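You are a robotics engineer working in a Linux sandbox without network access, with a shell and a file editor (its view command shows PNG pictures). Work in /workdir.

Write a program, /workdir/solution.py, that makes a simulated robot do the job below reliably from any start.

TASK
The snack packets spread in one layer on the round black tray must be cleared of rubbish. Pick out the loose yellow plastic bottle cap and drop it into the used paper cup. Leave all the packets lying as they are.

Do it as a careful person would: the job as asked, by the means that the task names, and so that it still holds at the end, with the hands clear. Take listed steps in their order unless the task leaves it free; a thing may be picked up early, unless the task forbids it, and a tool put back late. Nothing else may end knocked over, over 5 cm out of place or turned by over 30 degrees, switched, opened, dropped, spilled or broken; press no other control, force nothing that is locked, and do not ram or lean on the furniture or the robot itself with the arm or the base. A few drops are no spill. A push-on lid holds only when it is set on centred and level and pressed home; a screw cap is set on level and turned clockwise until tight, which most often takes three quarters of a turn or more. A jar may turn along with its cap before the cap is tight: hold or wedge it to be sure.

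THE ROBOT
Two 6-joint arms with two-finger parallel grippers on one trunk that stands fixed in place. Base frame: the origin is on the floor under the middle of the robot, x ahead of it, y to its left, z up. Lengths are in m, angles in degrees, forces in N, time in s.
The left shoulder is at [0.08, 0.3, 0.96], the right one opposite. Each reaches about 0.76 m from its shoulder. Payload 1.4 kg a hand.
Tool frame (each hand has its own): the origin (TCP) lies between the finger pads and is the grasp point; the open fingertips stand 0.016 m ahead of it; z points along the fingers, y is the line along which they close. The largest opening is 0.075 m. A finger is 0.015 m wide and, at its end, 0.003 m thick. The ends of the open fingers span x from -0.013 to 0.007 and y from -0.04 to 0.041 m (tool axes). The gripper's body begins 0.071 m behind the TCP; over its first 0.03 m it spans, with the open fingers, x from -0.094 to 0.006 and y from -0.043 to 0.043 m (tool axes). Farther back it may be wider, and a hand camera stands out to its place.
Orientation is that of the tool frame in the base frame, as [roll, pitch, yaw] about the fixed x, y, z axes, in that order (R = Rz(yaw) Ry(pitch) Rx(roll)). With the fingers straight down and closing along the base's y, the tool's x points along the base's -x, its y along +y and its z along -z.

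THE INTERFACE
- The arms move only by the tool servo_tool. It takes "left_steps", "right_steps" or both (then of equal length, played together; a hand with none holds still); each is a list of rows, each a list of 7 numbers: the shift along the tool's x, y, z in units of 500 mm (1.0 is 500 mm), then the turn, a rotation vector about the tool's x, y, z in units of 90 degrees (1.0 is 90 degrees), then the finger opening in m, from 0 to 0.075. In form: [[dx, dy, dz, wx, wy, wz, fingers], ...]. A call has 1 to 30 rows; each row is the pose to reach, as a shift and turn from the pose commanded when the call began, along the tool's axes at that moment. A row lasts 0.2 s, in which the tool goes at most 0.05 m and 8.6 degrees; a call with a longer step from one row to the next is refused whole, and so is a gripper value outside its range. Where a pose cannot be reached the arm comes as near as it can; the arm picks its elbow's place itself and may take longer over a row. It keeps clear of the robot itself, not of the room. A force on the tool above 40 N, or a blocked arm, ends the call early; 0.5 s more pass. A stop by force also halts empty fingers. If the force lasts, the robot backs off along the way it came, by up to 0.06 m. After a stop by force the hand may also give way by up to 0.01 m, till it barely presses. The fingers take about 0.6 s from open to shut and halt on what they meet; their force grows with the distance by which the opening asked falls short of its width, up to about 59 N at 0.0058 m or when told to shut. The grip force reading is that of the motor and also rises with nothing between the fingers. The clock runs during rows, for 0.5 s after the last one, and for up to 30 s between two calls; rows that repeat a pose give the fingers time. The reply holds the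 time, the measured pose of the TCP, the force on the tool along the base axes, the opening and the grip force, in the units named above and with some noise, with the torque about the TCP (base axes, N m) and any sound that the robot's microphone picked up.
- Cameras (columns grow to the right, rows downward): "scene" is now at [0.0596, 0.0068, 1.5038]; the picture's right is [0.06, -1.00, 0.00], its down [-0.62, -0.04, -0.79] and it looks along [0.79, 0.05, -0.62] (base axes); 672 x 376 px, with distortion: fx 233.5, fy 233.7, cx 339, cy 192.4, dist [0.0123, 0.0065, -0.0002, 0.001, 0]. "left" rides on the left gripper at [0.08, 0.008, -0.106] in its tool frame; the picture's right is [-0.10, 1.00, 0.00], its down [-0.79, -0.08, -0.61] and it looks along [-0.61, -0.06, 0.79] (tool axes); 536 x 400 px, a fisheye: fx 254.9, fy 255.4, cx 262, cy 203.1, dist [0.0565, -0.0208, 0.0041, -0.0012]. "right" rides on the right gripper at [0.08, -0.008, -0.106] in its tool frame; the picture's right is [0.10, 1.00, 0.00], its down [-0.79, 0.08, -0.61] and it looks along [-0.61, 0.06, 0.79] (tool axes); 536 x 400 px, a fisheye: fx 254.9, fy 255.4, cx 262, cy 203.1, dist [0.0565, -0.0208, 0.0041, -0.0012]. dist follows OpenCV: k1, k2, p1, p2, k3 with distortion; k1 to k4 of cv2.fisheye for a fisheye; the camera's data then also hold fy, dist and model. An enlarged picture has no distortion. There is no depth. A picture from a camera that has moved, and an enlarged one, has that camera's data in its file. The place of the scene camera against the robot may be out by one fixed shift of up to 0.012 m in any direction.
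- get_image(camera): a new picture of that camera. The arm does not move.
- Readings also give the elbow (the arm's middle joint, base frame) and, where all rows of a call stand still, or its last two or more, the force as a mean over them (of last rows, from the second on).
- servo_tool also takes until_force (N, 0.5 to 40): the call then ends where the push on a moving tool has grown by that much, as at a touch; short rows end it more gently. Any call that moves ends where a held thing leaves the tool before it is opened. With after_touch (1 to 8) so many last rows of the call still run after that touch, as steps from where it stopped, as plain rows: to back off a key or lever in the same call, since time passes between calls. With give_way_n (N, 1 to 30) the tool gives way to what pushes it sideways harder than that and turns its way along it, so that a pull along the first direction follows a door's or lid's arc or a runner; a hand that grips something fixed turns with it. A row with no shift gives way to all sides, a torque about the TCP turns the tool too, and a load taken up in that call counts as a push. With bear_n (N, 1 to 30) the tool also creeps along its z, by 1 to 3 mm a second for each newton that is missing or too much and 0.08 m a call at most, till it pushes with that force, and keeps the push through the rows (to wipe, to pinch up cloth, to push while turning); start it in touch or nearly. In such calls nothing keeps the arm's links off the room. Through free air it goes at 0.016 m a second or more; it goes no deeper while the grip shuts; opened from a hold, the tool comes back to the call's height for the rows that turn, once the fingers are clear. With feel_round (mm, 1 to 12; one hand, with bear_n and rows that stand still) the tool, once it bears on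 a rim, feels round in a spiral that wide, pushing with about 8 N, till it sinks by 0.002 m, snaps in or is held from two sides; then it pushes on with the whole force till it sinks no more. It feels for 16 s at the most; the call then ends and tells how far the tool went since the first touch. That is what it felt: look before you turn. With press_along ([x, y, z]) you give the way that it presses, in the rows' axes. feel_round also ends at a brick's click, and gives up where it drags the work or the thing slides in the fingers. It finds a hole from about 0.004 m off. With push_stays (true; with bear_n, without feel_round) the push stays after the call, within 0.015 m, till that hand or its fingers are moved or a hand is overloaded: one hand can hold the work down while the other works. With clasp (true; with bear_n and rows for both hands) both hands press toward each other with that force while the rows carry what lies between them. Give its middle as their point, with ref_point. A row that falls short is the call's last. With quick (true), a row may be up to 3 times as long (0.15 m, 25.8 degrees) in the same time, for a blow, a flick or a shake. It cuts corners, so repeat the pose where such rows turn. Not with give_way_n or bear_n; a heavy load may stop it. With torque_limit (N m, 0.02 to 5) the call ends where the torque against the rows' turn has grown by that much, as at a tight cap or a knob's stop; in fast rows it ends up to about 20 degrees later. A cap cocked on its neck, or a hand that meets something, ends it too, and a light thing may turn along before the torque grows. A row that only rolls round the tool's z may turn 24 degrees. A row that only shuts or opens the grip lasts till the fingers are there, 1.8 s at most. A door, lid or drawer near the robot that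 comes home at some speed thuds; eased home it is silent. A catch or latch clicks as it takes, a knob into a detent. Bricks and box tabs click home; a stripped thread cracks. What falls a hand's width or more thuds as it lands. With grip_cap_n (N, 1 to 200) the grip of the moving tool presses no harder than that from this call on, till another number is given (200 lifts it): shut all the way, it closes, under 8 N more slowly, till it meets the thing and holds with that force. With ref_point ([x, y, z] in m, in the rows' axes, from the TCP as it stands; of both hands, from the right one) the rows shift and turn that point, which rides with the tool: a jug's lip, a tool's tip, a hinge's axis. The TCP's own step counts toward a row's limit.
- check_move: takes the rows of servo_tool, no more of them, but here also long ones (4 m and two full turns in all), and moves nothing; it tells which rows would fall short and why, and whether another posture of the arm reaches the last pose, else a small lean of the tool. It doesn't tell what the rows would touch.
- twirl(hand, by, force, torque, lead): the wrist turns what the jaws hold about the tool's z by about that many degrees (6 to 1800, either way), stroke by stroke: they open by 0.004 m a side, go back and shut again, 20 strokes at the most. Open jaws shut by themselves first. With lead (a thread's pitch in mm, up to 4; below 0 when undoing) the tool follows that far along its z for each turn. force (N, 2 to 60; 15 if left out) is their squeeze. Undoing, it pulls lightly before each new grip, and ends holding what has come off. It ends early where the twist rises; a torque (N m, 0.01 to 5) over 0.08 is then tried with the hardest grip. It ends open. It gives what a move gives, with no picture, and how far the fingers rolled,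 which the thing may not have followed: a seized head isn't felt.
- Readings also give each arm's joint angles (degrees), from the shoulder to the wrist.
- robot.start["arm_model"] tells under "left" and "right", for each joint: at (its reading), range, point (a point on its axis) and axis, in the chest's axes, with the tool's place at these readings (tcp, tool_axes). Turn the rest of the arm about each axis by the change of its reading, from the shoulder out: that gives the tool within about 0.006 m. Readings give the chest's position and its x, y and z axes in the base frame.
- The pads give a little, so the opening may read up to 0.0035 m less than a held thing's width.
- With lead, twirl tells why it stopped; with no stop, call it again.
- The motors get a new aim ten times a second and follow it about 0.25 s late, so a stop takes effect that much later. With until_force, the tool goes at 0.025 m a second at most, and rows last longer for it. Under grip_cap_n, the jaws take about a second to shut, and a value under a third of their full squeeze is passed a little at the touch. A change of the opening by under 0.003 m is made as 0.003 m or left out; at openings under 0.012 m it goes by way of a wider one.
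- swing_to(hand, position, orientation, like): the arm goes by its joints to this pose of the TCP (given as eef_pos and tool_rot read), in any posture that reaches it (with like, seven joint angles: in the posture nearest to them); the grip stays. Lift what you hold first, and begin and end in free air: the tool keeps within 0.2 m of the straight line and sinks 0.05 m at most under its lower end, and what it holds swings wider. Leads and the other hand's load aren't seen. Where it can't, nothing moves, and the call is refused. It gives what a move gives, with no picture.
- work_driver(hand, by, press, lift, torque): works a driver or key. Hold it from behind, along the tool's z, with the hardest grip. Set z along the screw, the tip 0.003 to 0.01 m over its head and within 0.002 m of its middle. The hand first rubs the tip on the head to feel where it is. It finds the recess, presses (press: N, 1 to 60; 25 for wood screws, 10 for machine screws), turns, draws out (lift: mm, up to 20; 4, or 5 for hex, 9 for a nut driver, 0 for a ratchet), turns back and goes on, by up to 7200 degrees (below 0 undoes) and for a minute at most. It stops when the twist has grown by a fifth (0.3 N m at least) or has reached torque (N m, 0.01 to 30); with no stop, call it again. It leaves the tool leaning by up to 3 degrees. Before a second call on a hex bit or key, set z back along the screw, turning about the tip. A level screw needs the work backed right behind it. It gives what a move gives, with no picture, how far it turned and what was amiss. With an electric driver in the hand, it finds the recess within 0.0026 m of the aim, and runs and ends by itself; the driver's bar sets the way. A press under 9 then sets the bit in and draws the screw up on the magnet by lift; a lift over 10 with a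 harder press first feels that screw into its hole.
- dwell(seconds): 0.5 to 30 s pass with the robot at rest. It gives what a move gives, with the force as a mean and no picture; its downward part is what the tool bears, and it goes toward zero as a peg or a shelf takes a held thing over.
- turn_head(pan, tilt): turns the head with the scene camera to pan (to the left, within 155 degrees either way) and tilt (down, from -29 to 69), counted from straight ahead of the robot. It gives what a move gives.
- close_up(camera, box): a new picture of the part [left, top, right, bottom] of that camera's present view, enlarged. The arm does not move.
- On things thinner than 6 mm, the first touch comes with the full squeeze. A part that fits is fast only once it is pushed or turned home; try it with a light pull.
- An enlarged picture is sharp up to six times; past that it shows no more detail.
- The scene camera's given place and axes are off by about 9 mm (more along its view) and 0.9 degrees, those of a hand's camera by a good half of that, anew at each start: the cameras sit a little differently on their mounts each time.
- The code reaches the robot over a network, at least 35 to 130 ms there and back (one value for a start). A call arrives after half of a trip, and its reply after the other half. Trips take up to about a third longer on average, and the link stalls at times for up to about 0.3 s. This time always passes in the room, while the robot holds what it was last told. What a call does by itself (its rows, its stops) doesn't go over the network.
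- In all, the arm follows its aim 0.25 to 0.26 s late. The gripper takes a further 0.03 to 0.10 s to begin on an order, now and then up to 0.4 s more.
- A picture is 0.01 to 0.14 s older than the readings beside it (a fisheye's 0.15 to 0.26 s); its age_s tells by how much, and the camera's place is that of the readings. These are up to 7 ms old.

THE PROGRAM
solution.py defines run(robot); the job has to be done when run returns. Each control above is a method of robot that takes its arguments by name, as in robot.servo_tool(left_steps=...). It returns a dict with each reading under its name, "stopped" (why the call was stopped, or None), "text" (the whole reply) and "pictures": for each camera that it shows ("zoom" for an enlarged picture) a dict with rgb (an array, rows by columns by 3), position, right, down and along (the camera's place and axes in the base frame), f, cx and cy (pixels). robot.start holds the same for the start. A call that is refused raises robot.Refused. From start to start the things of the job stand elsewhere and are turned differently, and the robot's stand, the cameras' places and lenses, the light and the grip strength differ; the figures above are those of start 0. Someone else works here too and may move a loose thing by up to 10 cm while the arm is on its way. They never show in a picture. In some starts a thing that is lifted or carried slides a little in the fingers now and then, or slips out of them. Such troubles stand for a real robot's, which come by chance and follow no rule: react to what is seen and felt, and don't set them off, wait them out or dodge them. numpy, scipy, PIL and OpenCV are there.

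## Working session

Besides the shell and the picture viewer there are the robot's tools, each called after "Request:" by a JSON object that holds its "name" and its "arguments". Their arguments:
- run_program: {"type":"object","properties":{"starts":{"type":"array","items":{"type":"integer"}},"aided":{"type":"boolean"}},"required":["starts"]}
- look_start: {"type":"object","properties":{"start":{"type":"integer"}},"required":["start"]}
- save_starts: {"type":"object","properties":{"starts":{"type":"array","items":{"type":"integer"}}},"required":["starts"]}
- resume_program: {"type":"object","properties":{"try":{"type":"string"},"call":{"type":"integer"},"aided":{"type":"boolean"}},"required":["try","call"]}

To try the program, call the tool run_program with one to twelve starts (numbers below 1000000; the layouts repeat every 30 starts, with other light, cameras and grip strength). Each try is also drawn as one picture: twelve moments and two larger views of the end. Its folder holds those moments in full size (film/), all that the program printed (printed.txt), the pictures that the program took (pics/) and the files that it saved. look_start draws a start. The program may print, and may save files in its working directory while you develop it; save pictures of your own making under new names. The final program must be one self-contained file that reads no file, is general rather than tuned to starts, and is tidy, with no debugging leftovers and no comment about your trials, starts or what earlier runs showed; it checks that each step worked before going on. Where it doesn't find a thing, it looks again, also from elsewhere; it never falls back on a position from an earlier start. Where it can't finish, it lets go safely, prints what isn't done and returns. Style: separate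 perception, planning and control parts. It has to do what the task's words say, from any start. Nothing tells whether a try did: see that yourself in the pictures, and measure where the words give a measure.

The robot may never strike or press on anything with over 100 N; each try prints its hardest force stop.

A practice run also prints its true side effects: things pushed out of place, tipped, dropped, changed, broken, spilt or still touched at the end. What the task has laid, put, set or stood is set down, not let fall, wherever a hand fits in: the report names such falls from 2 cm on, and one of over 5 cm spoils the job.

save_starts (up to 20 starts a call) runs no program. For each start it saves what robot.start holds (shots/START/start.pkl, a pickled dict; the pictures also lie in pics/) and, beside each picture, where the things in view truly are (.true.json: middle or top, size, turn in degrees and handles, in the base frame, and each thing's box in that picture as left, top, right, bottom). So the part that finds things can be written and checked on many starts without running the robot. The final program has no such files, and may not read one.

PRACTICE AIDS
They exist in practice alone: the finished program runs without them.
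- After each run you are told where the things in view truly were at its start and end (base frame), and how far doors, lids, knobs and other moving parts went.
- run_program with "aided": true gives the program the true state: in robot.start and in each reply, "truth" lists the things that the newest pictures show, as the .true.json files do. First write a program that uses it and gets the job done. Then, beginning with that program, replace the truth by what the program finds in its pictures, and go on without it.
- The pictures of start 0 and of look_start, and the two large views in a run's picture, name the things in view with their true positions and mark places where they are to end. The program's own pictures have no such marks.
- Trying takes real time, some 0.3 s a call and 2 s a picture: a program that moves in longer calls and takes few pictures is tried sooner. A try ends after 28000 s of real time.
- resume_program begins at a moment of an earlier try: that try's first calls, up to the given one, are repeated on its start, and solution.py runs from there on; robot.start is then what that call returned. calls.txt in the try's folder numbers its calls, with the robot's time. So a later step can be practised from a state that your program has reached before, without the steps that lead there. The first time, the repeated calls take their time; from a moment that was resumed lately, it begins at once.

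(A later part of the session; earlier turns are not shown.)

```bash
cd /workdir && cat build.sh && wc -l dev/p*.py && cat dev/p0.py dev/p1.py
```

```text
cd /workdir
if [ "$1" = final ]; then cat dev/p[0-4].py | grep -v '#DBG' > solution.py; else cat dev/p[0-4].py $1 dev/wrap.py > solution.py; fi
python3 -c "import ast;ast.parse(open('solution.py').read())"
  153 dev/p0.py
  299 dev/p1.py
  233 dev/p2.py
  135 dev/p3.py
  336 dev/p4.py
 1156 total
"""Pick the yellow bottle cap off the snack tray and drop it into the paper cup.

The head camera finds the tray, the packets, the cap and the cup. The arm's
readings are too coarse for a cap this low, so the hand's camera, set true by
its own fingertips, guides the last centimetres to the cap and to the cup.

Parts: geometry, perception, planning, control, the job.
Lengths are in metres and angles in degrees, in the base frame unless noted.
"""
from contextlib import suppress
from dataclasses import dataclass
from itertools import product

import cv2
import numpy as np
from scipy.ndimage import map_coordinates
from scipy.optimize import least_squares, minimize
from scipy.spatial.transform import Rotation

UP = np.array([0.0, 0.0, 1.0])

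# The things. The place of each is the middle of its underside.
CAP_RADIUS, CAP_HEIGHT = 0.020, 0.015
CAP_UPRIGHT = [(CAP_RADIUS, 0.0), (CAP_RADIUS, 0.013), (0.0185, CAP_HEIGHT)]
CAP_UPTURNED = [(radius, CAP_HEIGHT - height) for radius, height in CAP_UPRIGHT]
CAP_MIDDLE = CAP_HEIGHT / 2 * UP
GLARE_SINE = 0.33  # seen from a lower angle than this, the cap's top glares white
TRAY_RADIUS, TRAY_HEIGHT, TRAY_FLOOR, TRAY_WALL = 0.175, 0.024, 0.004, 0.014
PACKET_HEIGHT = 0.029
CUP_HEIGHT, CUP_RIM, CUP_TOP, CUP_FOOT = 0.113, 0.045, 0.0425, 0.029
CUP_MOUTH = CUP_HEIGHT * UP
CUP_SLEEVE, CUP_STRIPE = (0.024, 0.0895), (0.046, 0.067)
SLEEVE_WARMTH = 0.12  # the least at which a colour can be the sleeve's
CUP_MATCH = 0.55  # how well a picture has to match the cup's model

# The hand, in its tool frame. TIP lies midway between the fingers' lower front corners.
TIP = np.array([0.005, 0.0, 0.016])
TIP_OUTSET = 0.0016
BODY = np.array(list(product((0.006, -0.094), (-0.043, 0.043), (-0.071, -0.101))))
FULL_OPENING, NARROW_OPENING = 0.075, 0.014
GRIP_FORCE = 15.0
ARM_GIVE = 0.016  # the soft arm stays this far behind its aim under a few newtons
DROP_HEIGHT = 0.042  # of the cap's middle over the rim; the arm may sag by over half of it
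ATTEMPTS = 8


class Failed(Exception):
    """The job cannot be finished."""


class Interrupted(Exception):
    """A step did not work, and may be tried again."""


# ------------------------------------------------------------------ geometry

def unit(v):
    v = np.asarray(v, float)
    return v / np.linalg.norm(v, axis=-1, keepdims=True)


def level(heading):
    """The level unit vector with this heading."""
    return np.array([np.cos(np.radians(heading)), np.sin(np.radians(heading)), 0.0])


def turn(vector):
    """The rotation matrix of a rotation vector."""
    return Rotation.from_rotvec(vector, degrees=True).as_matrix()


def turn_vector(matrix):
    return Rotation.from_matrix(matrix).as_rotvec(degrees=True)


def hand_axes(heading, lean, roll=0.0):
    """Tool axes with the fingers leaning from straight down toward a heading.

    Without roll they close along a level line and the camera hangs below them.
    """
    return Rotation.from_euler("ZYZ", [heading, 180.0 - lean, roll], degrees=True).as_matrix()


def rings(profile, count=60):
    """Points round an upright body, from its (radius, height) pairs."""
    a = np.linspace(0.0, 2.0 * np.pi, count, endpoint=False)
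    return np.vstack([np.c_[r * np.cos(a), r * np.sin(a), np.full(count, h)] for r, h in profile])


@dataclass
class Pose:
    place: np.ndarray
    axes: np.ndarray

    @classmethod
    def with_point(cls, local, place, axes):
        """The pose with these axes that brings its point `local` to `place`."""
        return cls(place - axes @ local, axes)

    def point(self, local):
        return self.place + np.asarray(local) @ self.axes.T

    def local(self, point):
        return (point - self.place) @ self.axes

    def shifted(self, by):
        return Pose(self.place + by, self.axes)


class View:
    """A picture with its camera's model.

    `shift` corrects the camera's place, in its own axes; the colour `cast` is taken out.
    """

    def __init__(self, picture, shift=(0.0, 0.0, 0.0), cast=(1.0, 1.0, 1.0)):
        self.rgb = np.float32(picture["rgb"]) / np.float32(cast)
        self.height, self.width = self.rgb.shape[:2]
        self.axes = np.array([picture["right"], picture["down"], picture["along"]], float)
        self.place = np.asarray(picture["position"], float) + np.asarray(shift) @ self.axes
        self.f = picture["f"]
        self.matrix = np.array([[self.f, 0.0, picture["cx"]],
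                                [0.0, picture.get("fy", self.f), picture["cy"]], [0.0, 0.0, 1.0]])
        self.dist = np.array(picture.get("dist", np.zeros(5)), float)
        self.lens = cv2.fisheye if picture.get("model") == "fisheye" else cv2

    def project(self, points):
        points = np.asarray(points, float)
        local = ((points - self.place) @ self.axes.T).reshape(-1, 1, 3)
        local[..., 2] = np.maximum(local[..., 2], 1e-3)
        pixels = self.lens.projectPoints(local, np.zeros(3), np.zeros(3), self.matrix, self.dist)[0]
        return np.clip(pixels, -1e4, 1e4).reshape(points.shape[:-1] + (2,))

    def rays(self, pixels):
        pixels = np.asarray(pixels, float)
        flat = self.lens.undistortPoints(pixels.reshape(-1, 1, 2), self.matrix, self.dist)[:, 0]
        return unit(np.c_[flat, np.ones(len(flat))] @ self.axes).reshape(pixels.shape[:-1] + (3,))

    def at_height(self, pixel, z):
        ray = self.rays(pixel)
        return self.place + ray * (z - self.place[2]) / min(ray[2], -1e-3)

    def shows(self, points, border=0):
        pixels = self.project(points)
        return bool(np.all((pixels > border) & (pixels < (self.width - border, self.height - border))))

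    def from_above(self, xs, ys, z):
        """The picture laid flat on the plane at height z; rows follow xs and columns ys."""
        x, y = np.meshgrid(xs, ys, indexing="ij")
        pixels = self.project(np.dstack([x, y, np.full(x.shape, z)])).astype(np.float32)
        return cv2.remap(self.rgb, pixels, None, cv2.INTER_LINEAR, borderMode=cv2.BORDER_REPLICATE)


# ---------------------------------------------------------------- perception

def blur(image, sigma):
    return cv2.GaussianBlur(image, (0, 0), sigma)


def sample(image, pixels):
    return map_coordinates(image, [pixels[..., 1], pixels[..., 0]], order=1, mode="nearest")


def blobs(mask, least):
    """The pixels (column, row) of each patch of the mask that has at least `least` of them."""
    mask = cv2.morphologyEx(mask.astype(np.uint8), cv2.MORPH_OPEN, np.ones((3, 3), np.uint8))
    count, labels, stats, _ = cv2.connectedComponentsWithStats(mask)
    return [np.argwhere(labels == k)[:, ::-1] for k in range(1, count)
            if stats[k, cv2.CC_STAT_AREA] >= least]


def yellowness(rgb):
    r, g, b = np.moveaxis(rgb, -1, 0)
    return (np.minimum(r, g) - b) / (np.maximum(r, g) + 20.0)


def outline(view, points, count=72):
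    """The points on the outline of a convex body, with its outward normals in the picture."""
    pixels = view.project(points)
    hull = cv2.convexHull(pixels.astype(np.float32), returnPoints=False)[:, 0]
    hull = np.append(hull, hull[0])
    along = np.r_[0.0, np.cumsum(np.linalg.norm(np.diff(pixels[hull], axis=0), axis=1))]
    stops = np.linspace(0.0, along[-1], count, endpoint=False)
    picked = np.column_stack([np.interp(stops, along, column) for column in points[hull].T])
    pixels = view.project(picked)
    tangents = unit(np.roll(pixels, -1, axis=0) - np.roll(pixels, 1, axis=0) + 1e-9)
    return picked, np.c_[tangents[:, 1], -tangents[:, 0]]


def find_edges(view, inside, pixels, normals, reach):
    """The sharpest change of colour along each normal where the `inside` map falls."""
    steps = np.arange(-reach - 3, reach + 4)
    lines = pixels[:, None] + normals[:, None] * steps[:, None]
    colours = np.dstack([sample(view.rgb[..., k], lines) for k in range(3)])
    change = np.linalg.norm(np.gradient(colours, axis=1), axis=2)
    values = sample(inside, lines)
    fall = values[:, :-6] - values[:, 6:]
    best = np.argmax(np.sqrt(change[:, 3:-3]) * fall, axis=1)
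    rows = np.arange(len(pixels))
    near = best[:, None] + 3 + np.arange(-2, 3)
    weights = change[rows[:, None], near] ** 2 + 1e-9
    offsets = (steps[near] * weights).sum(axis=1) / weights.sum(axis=1)
    return pixels + normals * offsets[:, None], fall[rows, best] > 0.06


def fit_cap(view, yellow, pose, profile, may_tilt):
    """Fit the cap's outline to the edges of the yellow; gives its pose and the share that fits."""
    eye = unit(pose.local(view.place))
    toward = pose.axes @ unit(eye * (1.0, 1.0, 0.0))
    hinges = may_tilt * np.array([toward, np.cross(pose.axes[:, 2], toward) * (eye[2] > GLARE_SINE)])
    widest = int(np.clip(0.24 * CAP_RADIUS * view.f / np.linalg.norm(pose.place - view.place), 3, 20))
    for reach in (widest, widest // 2 + 2, 3):
        points, normals = outline(view, pose.point(rings(profile)))
        edges, found = find_edges(view, yellow, view.project(points), normals, reach)
        local = pose.local(points)
        far_top = (local[:, 2] > CAP_HEIGHT / 2) & (local[:, :2] @ eye[:2] < -0.002)
        used = ~far_top | (eye[2] > GLARE_SINE)

        def moved(x):
            return Pose(pose.place + x[:3] / 1000.0, turn(x[3:] @ hinges) @ pose.axes)

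        def misses(x):
            return ((view.project(moved(x).point(local)) - edges) * normals).sum(axis=1)[used & found]

        x = least_squares(lambda x: np.r_[misses(x), 0.01 * x[:3], 0.1 * x[3:]],
                          np.zeros(5), loss="cauchy", f_scale=reach / 4.0, max_nfev=30).x
        share = np.sum(np.abs(misses(x)) < 1.5) / max(used.sum(), 1)
        pose = moved(x)
    return pose, share


def ring_scores(flat, radius):
    """How well a dark disc of this radius, in cells, fits at each cell of a flattened picture."""
    gx, gy = np.gradient(np.log(blur(flat.max(axis=2), 1.2) + 10.0))
    strength = np.hypot(gx, gy) + 0.04
    half = int(radius) + 3
    i, j = np.mgrid[-half:half + 1, -half:half + 1]
    distance = np.hypot(i, j) + 1e-9
    ring = np.exp(-(distance - radius) ** 2) * (i > -0.6 * distance)  # wall and shadow blur the near side
    ring /= ring.sum() * distance
    return cv2.filter2D(gx / strength, -1, ring * i) + cv2.filter2D(gy / strength, -1, ring * j)


def find_tray(view, heights, near=(0.75, 0.0), span=0.7, cell=0.005):
    """The tray's place, on the counter height among `heights` that suits its size, or None."""
    middle = np.mean(heights) + TRAY_HEIGHT
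    xs, ys = (centre + np.arange(-span, span, cell) for centre in near[:2])
    flat = view.from_above(xs, ys, middle)
    best, place = 0.3, None
    for height in heights:
        scale = (view.place[2] - height - TRAY_HEIGHT) / (view.place[2] - middle)
        scores = ring_scores(flat, TRAY_RADIUS / scale / cell)
        if scores.max() > best:
            row, column = np.unravel_index(scores.argmax(), scores.shape)
            rim = view.place + ([xs[row], ys[column], middle] - view.place) * scale
            best, place = scores.max(), rim - TRAY_HEIGHT * UP
    return place


def find_cast(view, tray):
    """The picture's colour cast, from the grey counter round the tray."""
    pixels = view.project(tray + rings([(TRAY_RADIUS + beside, 0.0) for beside in (0.03, 0.05, 0.07)]))
    pixels = pixels[np.all((pixels >= 0) & (pixels < (view.width, view.height)), axis=1)].astype(int)
    colours = blur(view.rgb, 1.5)[pixels[:, 1], pixels[:, 0]]
    colours = colours[colours.min(axis=1) > np.maximum(20.0, 0.6 * colours.max(axis=1))]
    if len(colours) < 30:
        return np.ones(3)
    return np.median(colours / colours.mean(axis=1, keepdims=True), axis=0)


def find_packets(view, tray, cap):
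    """The outlines, as polygons in x and y, of the packets on the tray."""
    cell = 0.002
    xs, ys = (centre + np.arange(-TRAY_RADIUS, TRAY_RADIUS, cell) for centre in tray[:2])
    z = tray[2] + TRAY_FLOOR + PACKET_HEIGHT / 2
    flat = view.from_above(xs, ys, z)
    x, y = np.meshgrid(xs, ys, indexing="ij")
    spot = view.at_height(view.project(cap + CAP_HEIGHT / 2 * UP), z)
    free = ((np.hypot(x - tray[0], y - tray[1]) < TRAY_RADIUS - TRAY_WALL)
            & (np.hypot(x - spot[0], y - spot[1]) > CAP_RADIUS + 0.009))
    bright = flat.max(axis=2)
    coloured = (bright - flat.min(axis=2)) / (bright + 20.0) > 0.3
    mask = free & (coloured | (bright > 1.6 * np.median(bright[free]) + 40.0))
    return [cv2.convexHull(np.float32(np.c_[xs[cells[:, 1]], ys[cells[:, 0]]]))[:, 0]
            for cells in blobs(mask, 0.0008 / cell ** 2)]


def cap_tint(view, yellow, pose):
    """How yellow the wall of a supposed cap is; 0 if print shows on its top."""
    eye = unit(pose.local(view.place))
    wall = rings([(CAP_RADIUS, CAP_HEIGHT / 2)])
    wall = wall[wall[:, :2] @ unit(eye[:2]) > CAP_RADIUS / 2]
    top = rings([(part * CAP_RADIUS, CAP_HEIGHT) for part in (0.25, 0.5, 0.75)])
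    if eye[2] > 0.5 and np.percentile(sample(yellow, view.project(pose.point(top))), 15) < 0.12:
        return 0.0
    return np.median(sample(yellow, view.project(pose.point(wall))))


def cap_guesses(view, yellow, near, radius):
    """Rough places of the cap, from yellow patches; the width of a patch gives its distance."""
    distance = np.linalg.norm(near.place - view.place)
    least = 0.5 * (view.f * CAP_RADIUS / (distance + radius)) ** 2
    axis = near.axes[:, 2]
    guesses = [near.place] if view.shows(near.place) else []
    for threshold in (0.22, 0.32, 0.42, 0.5, 0.57, 0.64):
        for pixels in blobs(yellow > threshold, least):
            hull = cv2.convexHull(pixels.astype(np.float32))
            if len(pixels) < 0.6 * cv2.contourArea(hull):
                continue
            sight, rays = view.rays(pixels.mean(axis=0)), view.rays(hull[:, 0])
            side = unit(np.cross(sight, axis))
            away = np.cross(axis, side)
            length = 2.0 * CAP_RADIUS / np.ptp(rays @ side)
            centred = view.place + length * sight - CAP_HEIGHT / 2 * axis
            upward = np.cross(side, sight)  # under a glaring top, only the lower edge is to be trusted
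            rise = length * (rays @ upward).min() - (centred - CAP_RADIUS * away - view.place) @ upward
            for place in (centred, centred + rise * upward):
                if (np.linalg.norm(place - near.place) < radius + 0.15 * distance
                        and all(np.linalg.norm(place - other) > 0.003 for other in guesses)):
                    guesses.append(place)
    return guesses


def find_cap(view, near, radius, may_tilt=False, least_share=0.55):
    """The pose of the cap, a deep yellow disc within `radius` of the pose `near`, or None.

    At least `least_share` of its outline has to show.
    """
    yellow = yellowness(blur(view.rgb, 1.0))
    best, cap = 1.6, None
    for place, profile in product(cap_guesses(view, yellow, near, radius), (CAP_UPRIGHT, CAP_UPTURNED)):
        pose, share = fit_cap(view, yellow, Pose(place, near.axes), profile, may_tilt)
        tint = cap_tint(view, yellow, pose)
        score = share + 2.0 * tint - 0.003 * np.linalg.norm(turn_vector(pose.axes @ near.axes.T))
        if share > least_share and score > best and np.linalg.norm(pose.place - near.place) < radius:
            best, cap = score, pose
            cap.dbg = (round(share, 2), round(float(tint), 2), "U" if profile is CAP_UPRIGHT else "INV")  #DBG
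    return cap


def warmth(rgb):
    return (rgb[..., 0] - rgb[..., 2]) / (rgb[..., 0] + 20.0)


def tanness(rgb, least_warmth):
    """From -1 to 1: how much each pixel looks like the cup's card sleeve."""
    r, g, b = np.moveaxis(rgb, -1, 0)
    hue = (g - b) / np.maximum(r - b, 1.0)
    return np.clip(np.minimum(warmth(rgb) - least_warmth, 0.27 - np.abs(hue - 0.54)) / 0.06, -1.0, 1.0)


def cup_bands(origin, rays):
    """Which rays, in the cup's own frame, meet its sleeve, its dark stripe and its white top."""
    slope = (CUP_TOP - CUP_FOOT) / CUP_HEIGHT
    radius = CUP_FOOT + slope * origin[2]
    a = rays[:, 0] ** 2 + rays[:, 1] ** 2 - (slope * rays[:, 2]) ** 2
    b = rays[:, :2] @ origin[:2] - radius * slope * rays[:, 2]
    root = b * b - a * (origin[:2] @ origin[:2] - radius ** 2)
    distance = (-b - np.sqrt(np.maximum(root, 0.0))) / np.maximum(a, 1e-9)
    z = np.where((root > 0.0) & (distance > 0.0), origin[2] + distance * rays[:, 2], -1.0)
    stripe = (z > CUP_STRIPE[0]) & (z < CUP_STRIPE[1])
    sleeve = (z > CUP_SLEEVE[0]) & (z < CUP_SLEEVE[1]) & ~stripe
    return sleeve, stripe, (z > CUP_SLEEVE[1]) & (z < CUP_HEIGHT)


def fit_cup(view, guess, spans):
    """Slide the cup's model within `spans` of the pose `guess`; gives its place and the match, 0 to 1.

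    Warm light makes the white top look like card, so a second round goes by the sleeve's own colour.
    """
    middle = guess.place + CUP_MOUTH / 2
    size = view.f * CUP_HEIGHT / np.linalg.norm(middle - view.place)
    stride = int(np.clip(size / 40, 1, 6))
    pixels = np.mgrid[0:view.width:stride, 0:view.height:stride].reshape(2, -1).T
    pixels = pixels[np.linalg.norm(pixels - view.project(middle), axis=1) < size]
    if len(pixels) < 50:
        return guess.place, 0.0
    colours = blur(view.rgb, 0.4 * stride)[pixels[:, 1], pixels[:, 0]]
    rays, light, spans = view.rays(pixels) @ guess.axes, colours.mean(axis=1), np.asarray(spans)

    def bands(x):
        return cup_bands((view.place - guess.place - CUP_MOUTH - x * spans) @ guess.axes + CUP_MOUTH, rays)

    def cost(x):
        return -tan[bands(x)[0]].sum()

    least_warmth = SLEEVE_WARMTH
    for _ in range(2):
        tan = tanness(colours, least_warmth)
        start = np.array(min(product(*(np.linspace(-1, 1, 7) if s else [0.0] for s in spans)), key=cost))
        x = minimize(cost, start, method="Nelder-Mead", options={
            "initial_simplex": np.vstack([start - 0.08, start + 0.25 * np.eye(3)]), "maxfev": 250}).x
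        sleeve, stripe, top = bands(x)
        if sleeve.sum() < 30 or top.sum() < 10:
            return guess.place, 0.0
        least_warmth = max(SLEEVE_WARMTH, np.percentile(warmth(colours[sleeve | stripe]), 80) - 0.19)
    dark = light < 0.7 * np.median(light[sleeve])
    match = np.mean(tan[sleeve] > 0) * np.mean((tan[top] < 0) & ~dark[top])
    if stripe.sum() > 0.2 * sleeve.sum():
        match *= min(1.0, 1.5 * np.mean(dark[stripe]))
    return guess.place + x * spans, match


def find_cup(view, counter):
    """The place of the paper cup on a counter of this height, seen from above, or None."""
    fits = []
    for least_warmth in (0.16, 0.28, 0.4):
        for pixels in blobs(tanness(blur(view.rgb, 0.8), least_warmth) > 0.0, 1e-4 * view.f ** 2):
            guess = view.at_height(pixels.mean(axis=0), counter + CUP_HEIGHT / 2) - CUP_MOUTH / 2
            if 0.35 < guess[0] < 1.2 and abs(guess[1]) < 0.9:
                fits.append(fit_cup(view, Pose(guess, np.eye(3)), (0.04, 0.03, 0.0)))
    place, match = max(fits, key=lambda fit: fit[1], default=(None, 0.0))
    print("  match", round(match, 2), round(max([m for p, m in fits if np.linalg.norm(p - place) > 0.03], default=0), 2))  #DBG
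    return place if match > CUP_MATCH else None


def shows_cap_in_cup(view, cup):
    """Whether a view down into the cup shows a disc of the cap's size, yellower than all round it."""
    sight = cup + CAP_HEIGHT * UP - view.place
    radius = view.f * CAP_RADIUS / np.linalg.norm(sight)
    yellow = blur(yellowness(blur(view.rgb, 1.5)), 0.2 * radius)
    grid = np.mgrid[-2.0:2.01:0.1, -2.0:2.01:0.1].reshape(2, -1).T
    spots = view.project(view.place + sight) + radius * grid[np.linalg.norm(grid, axis=1) <= 2.0]
    surround = sample(yellow, spots[:, None] + rings([(1.6 * radius, 0.0)], 24)[:, :2])
    print("in cup", (sample(yellow, spots) - np.percentile(surround, 80, axis=1)).max())  #DBG
    return bool((sample(yellow, spots) - np.percentile(surround, 80, axis=1)).max() > 0.1)


def find_camera_shift(pictures, openings, hand):
    """How far a hand's camera is from its stated place, from two pictures of the fingers.

    The hand stands still and only the opening differs, so what is darker in one
    picture than in the other is a finger. Gives None if the tips are not clear.
    """
    views = [View(picture) for picture in pictures]
    greys = [blur(view.rgb.mean(axis=2), 1.0) + 5.0 for view in views]
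    tips, seen = [], []
    for view, own, other, opening in zip(views, greys, greys[::-1], openings):
        ends = [pixels[pixels[:, 1] <= pixels[:, 1].min() + 2].mean(axis=0) - (0.0, 1.5)
                for pixels in blobs(own / other < 0.65 * np.median(own / other), 300)]
        if len(ends) < 2:
            return None
        for side in (-1, 1):
            tips.append(hand.point(TIP + (0.0, side * (opening / 2 + TIP_OUTSET), 0.0)))
            expected = view.project(tips[-1])
            seen.append(min(ends, key=lambda end: np.linalg.norm(end - expected)))
    tips, view = np.array(tips), views[0]
    fit = least_squares(lambda x: (view.project(tips - x @ view.axes / 1000.0) - seen).ravel(), np.zeros(3))
    print("shift", fit.x.round(1), fit.fun.round(1))  #DBG
    return fit.x / 1000.0 if np.abs(fit.fun).max() < 0.007 * view.f else None
```

```bash
cd /workdir && cat dev/p2.py dev/p3.py
```

```text
# ------------------------------------------------------------------ planning

class Reach:
    """What poses an arm can take, from the lengths and ranges of its model."""

    def __init__(self, start, side):
        model = start["arm_model"][side]
        points = np.array(model["point"]) + start["chest position"]
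        axis = np.array(model["axis"][5])
        wrist = points[5] + axis * ((points[6] - points[5]) @ axis)
        upper, fore = points[3] - points[1], points[4] - points[3]
        self.base = np.r_[points[0, :2], points[1, 2]]
        self.outset = np.linalg.norm(points[1] - self.base)
        self.upper, self.fore = np.linalg.norm(upper), np.linalg.norm(fore)
        self.link = np.linalg.norm(wrist - points[4])
        self.wrist = np.array(model["tool_axes"]) @ (wrist - model["tcp"] - start["chest position"])
        self.straight = model["at"][3] - np.degrees(np.arccos(unit(upper) @ unit(fore)))
        self.half_ranges = np.ptp(model["range"], axis=1)[4:] / 2

    def heading(self, place):
        return np.degrees(np.arctan2(place[1] - self.base[1], place[0] - self.base[0]))

    def way_up(self, place):
        """The way in which the hand leaves a place; it slants back, to stay within reach."""
        return UP - 0.5 * level(self.heading(place))

    def in_plane(self, pose):
        """The arm's level direction, its wrist link's direction and the way from shoulder to that link."""
        wrist = pose.point(self.wrist)
        out = level(self.heading(wrist))
        link = unit(out * (pose.axes[:, 2] @ out) + UP * pose.axes[2, 2])
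        return out, link, wrist - self.link * link - self.base - self.outset * out

    def spare(self, pose):
        """How much of the arm's length the pose leaves unused."""
        return self.upper + self.fore - np.linalg.norm(self.in_plane(pose)[2])

    def allows(self, pose, slack=0.003):
        """Whether the pose leaves this much of the arm's length spare, and the wrist free."""
        out, link, span = self.in_plane(pose)
        length = np.linalg.norm(span)
        if not 0.15 < length <= self.upper + self.fore - slack:
            return False
        bend = np.arccos((length ** 2 - self.upper ** 2 - self.fore ** 2) / (2 * self.upper * self.fore))
        fore = np.arctan2(span @ out, span[2]) + np.arcsin(self.upper * np.sin(bend) / length)
        pitch = np.degrees(np.arctan2(link @ out, link[2]) % (2 * np.pi) - fore) - self.straight
        swerve = np.degrees(np.arcsin(pose.axes[:, 2] @ np.cross(UP, out)))
        under = out * link[2] - UP * (link @ out)
        roll = np.degrees(np.arctan2(under @ pose.axes[:, 1], under @ pose.axes[:, 0]))
        return bool(np.all(np.abs([pitch, swerve, roll]) < self.half_ranges - 2.0))

    def drawn_in(self, pose, slack=0.0005):
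        """The pose, or the nearest one toward the shoulder for which the arm is long enough."""
        out = level(self.heading(pose.place))
        poses = (pose.shifted(-back * out) for back in np.arange(0.0, 0.4, 0.001))
        return next((nearer for nearer in poses if self.spare(nearer) >= slack), pose)


@dataclass
class Surroundings:
    """What the hand has to keep clear of."""
    tray: np.ndarray
    packets: list
    cup: np.ndarray

    def shifted(self, by):
        return Surroundings(self.tray + by, [np.float32(p + by[:2]) for p in self.packets], self.cup + by)

    def floor(self, place):
        """The height of the tray's floor or of the counter at a place."""
        return self.tray[2] + TRAY_FLOOR * (np.linalg.norm((place - self.tray)[..., :2], axis=-1) < TRAY_RADIUS)

    def gaps(self, points):
        """Each point's distance from the tray's rim, the packets and the cup; below 0 inside."""
        def from_prism(beside, top):
            over = points[:, 2] - top
            outside = np.hypot(np.maximum(beside, 0.0), np.maximum(over, 0.0))
            return outside + np.minimum(np.maximum(beside, over), 0.0)

        radial = np.linalg.norm(points[:, :2] - self.tray[:2], axis=1)
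        gaps = [from_prism(np.abs(radial - TRAY_RADIUS + TRAY_WALL / 2) - TRAY_WALL / 2,
                           self.tray[2] + TRAY_HEIGHT),
                from_prism(np.linalg.norm(points[:, :2] - self.cup[:2], axis=1) - CUP_RIM - 0.008,
                           self.cup[2] + CUP_HEIGHT)]
        for polygon in self.packets:
            beside = np.array([-cv2.pointPolygonTest(polygon, (x, y), True) for x, y, _ in points])
            bulge = np.interp(-beside, (0.0, 0.025), (0.6, 1.0))
            gaps.append(from_prism(beside, self.tray[2] + TRAY_FLOOR + bulge * PACKET_HEIGHT))
        return np.min(gaps, axis=0)

    def free_way(self, start, end):
        """Whether the cap can slide straight from one place to another."""
        return self.gaps(np.linspace(start, end, 12)[2:]).min() > 0.8 * CAP_RADIUS

    def room(self, points):
        """The least distance of the points from anything, the floor under them included."""
        return min(self.gaps(points).min(), (points[:, 2] - self.floor(points)).min())


def finger_points(opening):
    """Points on the outsides of the fingers, in the tool frame."""
    shape = [(0.005, 0.003, 0.016), (-0.006, 0.003, 0.016), (0.007, 0.008, 0.0), (-0.013, 0.008, 0.0),
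             (0.007, 0.013, -0.02), (0.007, 0.02, -0.045), (0.006, 0.03, -0.07)]
    return np.array([(x, side * (opening / 2 + y), z) for x, y, z in shape for side in (-1, 1)])


@dataclass
class Grasp:
    pose: Pose
    opening: float
    merit: float


def reading_error(cap):
    """A small tilt of the cap, as a hand sees it, is the error of that arm's readings."""
    return cap.axes if np.linalg.norm(turn_vector(cap.axes)) < 9.0 else np.eye(3)


def plan_grasp(reach, housing, cap, around):
    """The best grasp across the cap, as steep as the arm's reach allows, or None.

    `housing` holds points on the hand camera's housing, which sinks as the hand leans.
    """
    error = reading_error(cap)
    way_down = np.outer((0.0, 0.03, 0.06, 0.09), reach.way_up(cap.place))
    best = None
    for swerve in (0, -10, 10, -20, 20, -35, 35, -50, 50, -70, 70, -90, 90):
        heading = reach.heading(cap.place) + swerve
        poses = (Pose.with_point(TIP, cap.place, cap.axes @ hand_axes(heading, lean))
                 for lean in np.arange(25.0, 60.0, 0.25))
        lowest = next((pose for pose in poses if reach.allows(pose, 0.0015)), None)
        if lowest is None:
            continue
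        for lift, opening in product((0.0, 0.003, 0.006), (0.066, 0.058, 0.052)):
            real = Pose.with_point(TIP, cap.place + lift * UP, error.T @ lowest.axes)
            room = around.room(real.point(housing))
            gap = around.gaps(np.vstack(way_down[:, None] + real.point(finger_points(opening)))).min()
            merit = 2.0 * min(gap, 0.004) + 0.7 * min(room, 0.01) + 0.3 * opening - lift - 1e-4 * abs(swerve)
            if room > -0.002 and gap > -0.01 and (best is None or merit > best.merit):
                best = Grasp(lowest.shifted(lift * UP), opening, merit)
                best.dbg = (swerve, np.degrees(np.arccos(-real.axes[2, 2])).round(1), lift, opening, round(room * 1000, 1), round(gap * 1000, 1))  #DBG
    print("  grasp", best and best.dbg)  #DBG
    return best


def plan_touch(reach, housing, cap, around):
    """The pose that hooks a fingertip behind the cap, or else lays it on its top; or None.

    The hand rolls its camera aside, and so reaches farther than for a grasp.
    """
    heading, error = reach.heading(cap.place), reading_error(cap)
    tips = finger_points(NARROW_OPENING)[:2]
    best, plan = -np.inf, None
    for beyond, roll in product((CAP_RADIUS + 0.007, 0.6 * CAP_RADIUS), (-45, 45, -65, 65, -85, 85)):
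        place = cap.point(CAP_HEIGHT * UP) + beyond * level(heading)
        if beyond > CAP_RADIUS and around.gaps(np.array([place - CAP_MIDDLE]))[0] < 0.003:
            continue
        tip = tips[np.argmin(tips @ hand_axes(heading, 60.0, roll)[2])]
        poses = (Pose.with_point(tip, place, error @ hand_axes(heading, lean, roll))
                 for lean in np.arange(40.0, 80.0, 0.5))
        pose = next((pose for pose in poses if reach.allows(pose, 0.0015)), None)
        if pose is not None:
            hand = Pose.with_point(tip, place, error.T @ pose.axes).point(np.vstack([housing, BODY]))
            room = min(around.room(hand - back * level(heading)) for back in np.arange(0.0, 0.09, 0.015))
            if room > 0.004 and beyond + min(room, 0.02) > best:
                best, plan = beyond + min(room, 0.02), pose
                plan.dbg = (beyond, roll, round(room * 1000, 1))  #DBG
    return plan


def plan_spot(around, near, hands, suits):
    """The free spot nearest to the pose `near` that `suits`, and where all these hands can grasp the cap."""
    steps = np.arange(-0.3, 0.301, 0.01)
    spots = near.place + np.array(sorted(product(steps, steps, [0.0]), key=np.linalg.norm))
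    spots[:, 2] = around.floor(spots)
    on_counter = spots[:, 0] > around.tray[0] - TRAY_RADIUS + 2.5 * CAP_RADIUS
    for spot in filter(suits, spots[on_counter & (around.gaps(spots) > 2.0 * CAP_RADIUS)]):
        beyond = [Pose(spot + 0.012 * level(hand.reach.heading(spot)), near.axes) for hand in hands]
        if all(plan_grasp(hand.reach, hand.housing, cap, around) for hand, cap in zip(hands, beyond)):
            return spot
    return None


def above(reach, pose, height):
    """The pose at this height on the way down to another."""
    return reach.drawn_in(pose.shifted(height * reach.way_up(pose.place)), 0.002)


def plan_views(reach, place):
    """Poses high over a place from which the hand's camera sees it: straight on, then from either side."""
    heading = reach.heading(place)
    for height, aside in ((0.15, 0.0), (0.2, 0.1), (0.2, -0.1)):
        over = place + height * UP - 0.06 * level(heading) + aside * level(heading + 90.0)
        yield reach.drawn_in(Pose(over, hand_axes(heading, 40.0)), 0.004)


def plan_drop(reach, held, cup):
    """The steepest pose that puts the point `held` (tool frame) over the cup's mouth, or None."""
    heading = reach.heading(cup)
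    for short, lean in product((0.0, 0.004, 0.008), np.arange(45.0, 108.0, 1.0)):
        place = cup + (CUP_HEIGHT + DROP_HEIGHT) * UP - short * level(heading)
        pose = Pose.with_point(held, place, hand_axes(heading, lean))
        if reach.allows(pose):
            return pose
    return None


def plan_inspection(reach, lens, cup):
    """A pose, well above the rim, from which a shut hand's camera sees the cup's bottom, or None."""
    heading = reach.heading(cup)
    best, plan = np.inf, None
    for swerve, lean, roll in product((0, -20, 20), range(10, 71, 10), (0, -90, 90, -105, 105, -115, 115)):
        axes = hand_axes(heading + swerve, lean, roll)
        for slant, height in product((0.0, 0.1, 0.2, 0.3, 0.4), (0.28, 0.32, 0.36)):
            pose = Pose.with_point(lens.place, cup + height * (UP - slant * level(heading)), axes)
            right, down, _ = unit(lens.local(pose.local(cup)))
            in_sight = abs(right) < 0.72 and -0.55 < down < (0.1 if abs(right) > 0.45 else -0.15)
            cost = 3.0 * slant + np.hypot(right, down) + abs(swerve) / 100.0 + abs(roll) / 1000.0
            if (cost < best and in_sight and reach.allows(pose, 0.005)
                    and pose.point(finger_points(NARROW_OPENING))[:, 2].min() > cup[2] + CUP_HEIGHT + 0.07):
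                best, plan = cost, pose
                pose.dbg = (swerve, lean, roll, slant, height, right, down)  #DBG
    return plan


def plan_line(reach, start, goal, stride):
    """Poses along the straight way to the goal, a row's length apart and all within reach."""
    shift, rotation = goal.place - start.place, turn_vector(goal.axes @ start.axes.T)
    count = int(max(1, np.ceil(np.linalg.norm(shift) / stride), np.ceil(np.linalg.norm(rotation) / 5.0)))
    return [reach.drawn_in(Pose(start.place + shift * part, turn(rotation * part) @ start.axes))
            for part in np.arange(1, count + 1) / count]


# ------------------------------------------------------------------- control

class Camera:
    """Takes whole and enlarged pictures, corrected for its known errors of place and colour."""

    def __init__(self, robot, name):
        self.robot, self.name = robot, name
        self.picture = robot.start["pictures"][name]
        self.shift, self.cast = np.zeros(3), np.ones(3)

    def look(self):
        self.picture = self.robot.get_image(camera=self.name)["pictures"][self.name]
        return View(self.picture, self.shift, self.cast)

    def balance(self, tray):
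        """Learn the colour cast from the last whole view."""
        self.cast = find_cast(View(self.picture, self.shift), tray)
        print("cast", self.cast)  #DBG

    def enlarged(self, points):
        """The picture of the part of the last whole view that holds these points."""
        view = View(self.picture, self.shift)
        pixels, size = view.project(points), np.array([view.width, view.height])
        half = size * np.clip((np.ptp(pixels, axis=0) / size).max(), 1 / 6, 0.9) / 2
        middle = np.clip((pixels.min(axis=0) + pixels.max(axis=0)) / 2, half, size - half)
        box = [int(edge) for edge in np.r_[middle - half, middle + half]]
        return self.robot.close_up(camera=self.name, box=box)["pictures"]["zoom"]

    def look_at(self, place, radius, height):
        """An enlarged view of an upright cylinder that stands at a place."""
        return View(self.enlarged(place + rings([(radius, 0.0), (radius, height)], 12)), self.shift, self.cast)


class Arm:
    """One arm: `aim` is the pose last commanded and `pose` the one read."""

    def __init__(self, robot, side):
        self.robot, self.side = robot, side
        self.reach = Reach(robot.start, side)
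        self.camera = Camera(robot, side)
        self.read(robot.start)
        self.aim = self.pose
        self.rest = Pose(self.reach.base + (0.38, 0.0, 0.17), hand_axes(0.0, 60.0))
        self.fingers = FULL_OPENING
        self.unfolded = False
        view = View(self.camera.picture)
        self.lens = Pose(self.pose.local(view.place), self.pose.axes.T @ view.axes.T)

    @property
    def housing(self):
        """Points on the side of the camera's housing that faces away from the hand (tool frame)."""
        face = np.array(list(product((-0.013, 0.0, 0.013), [-0.013], np.linspace(-0.028, -0.002, 5))))
        return self.lens.point(self.camera.shift + face)

    def read(self, reply):
        axes = Rotation.from_euler("xyz", reply[f"{self.side}_tool_rot"], degrees=True).as_matrix()
        self.pose = Pose(np.array(reply[f"{self.side}_eef_pos"]), axes)
        self.opening = reply[f"{self.side}_opening"]
        self.joints = reply[f"{self.side}_joint angles"]

    def play(self, poses, **options):
        """Send the hand through these poses, one to a row."""
        for first in range(0, len(poses), 30):
            batch = poses[first:first + 30]
            rows = [np.r_[self.aim.local(pose.place) / 0.5, turn_vector(self.aim.axes.T @ pose.axes) / 90.0,
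                          self.fingers].tolist() for pose in batch]
            reply = self.robot.servo_tool(**{f"{self.side}_steps": rows}, **options)
            self.read(reply)
            print("      lag", ((self.pose.place - batch[-1].place) * 1000).round(1), turn_vector(self.pose.axes @ batch[-1].axes.T).round(1))  #DBG
            self.aim = self.pose if reply["stopped"] else batch[-1]
            if reply["stopped"]:
                raise Interrupted(f"the {self.side} arm was stopped: {reply['stopped']}")

    def move(self, goal, stride=0.025):
        poses = plan_line(self.reach, self.aim, goal, stride)
        self.play(poses + poses[-1:])

    def swing(self, goal):
        """Go to a pose in free air; this also fixes `aim` exactly, whatever went before."""
        angles = Rotation.from_matrix(goal.axes).as_euler("xyz", degrees=True)
        reply = self.robot.swing_to(hand=self.side, position=goal.place.tolist(),
                                    orientation=angles.tolist(), like=self.joints)
        self.read(reply)
        self.aim = self.pose if reply["stopped"] else goal

    def set_fingers(self, opening):
        self.fingers = opening
        self.play([self.aim] * 4, grip_cap_n=GRIP_FORCE)

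    def holds(self):
        return self.fingers == 0.0 and self.opening > CAP_HEIGHT / 2

    def rise(self, z):
        """Go up and a little back until the hand is at least this high."""
        if self.aim.place[2] < z:
            self.move(above(self.reach, self.aim, z - self.aim.place[2]), 0.015)

    def stand_by(self):
        """Wait high up and near the body, out of the head camera's way."""
        self.move(self.rest, 0.035)
        self.swing(self.rest)

    def unfold(self):
        """Before its first use, lift the hand over the counter's edge."""
        if not self.unfolded:
            self.move(self.aim.shifted(0.1 * UP), 0.04)
            self.stand_by()
            self.unfolded = True

    def calibrate_camera(self):
        """Set the hand's camera true by the fingertips, unless that has been done."""
        if self.camera.shift.any():
            return
        for lean in (60.0, 75.0, 45.0):
            self.move(Pose(self.aim.place, hand_axes(0.0, lean)))
            self.camera.look()
            pictures, openings = [], []
            for opening in (0.03, FULL_OPENING):
                self.set_fingers(opening)
                pictures.append(self.camera.enlarged(self.pose.point([TIP - (0, 0.06, 0), TIP + (0, 0.06, 0)])))
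                openings.append(self.opening)
            shift = find_camera_shift(pictures, openings, self.pose)
            if shift is not None:
                self.camera.shift = shift
                return
        raise Failed(f"the {self.side} hand's camera does not show its fingertips")

    def see_cap(self, near, radius, may_tilt=False, least_share=0.7):
        """The cap's pose by this hand's camera, found in the whole view and measured enlarged."""
        near = find_cap(self.camera.look(), near, radius, may_tilt) or near
        cap = find_cap(self.camera.look_at(near.place, 0.05, CAP_HEIGHT), near, 0.05, may_tilt, least_share)
        print("cap", *([None] if cap is None else (cap.place.round(4), turn_vector(cap.axes).round(1), (cap.local(self.pose.point(TIP)) * 1000).round(1), cap.dbg)))  #DBG
        return cap
```

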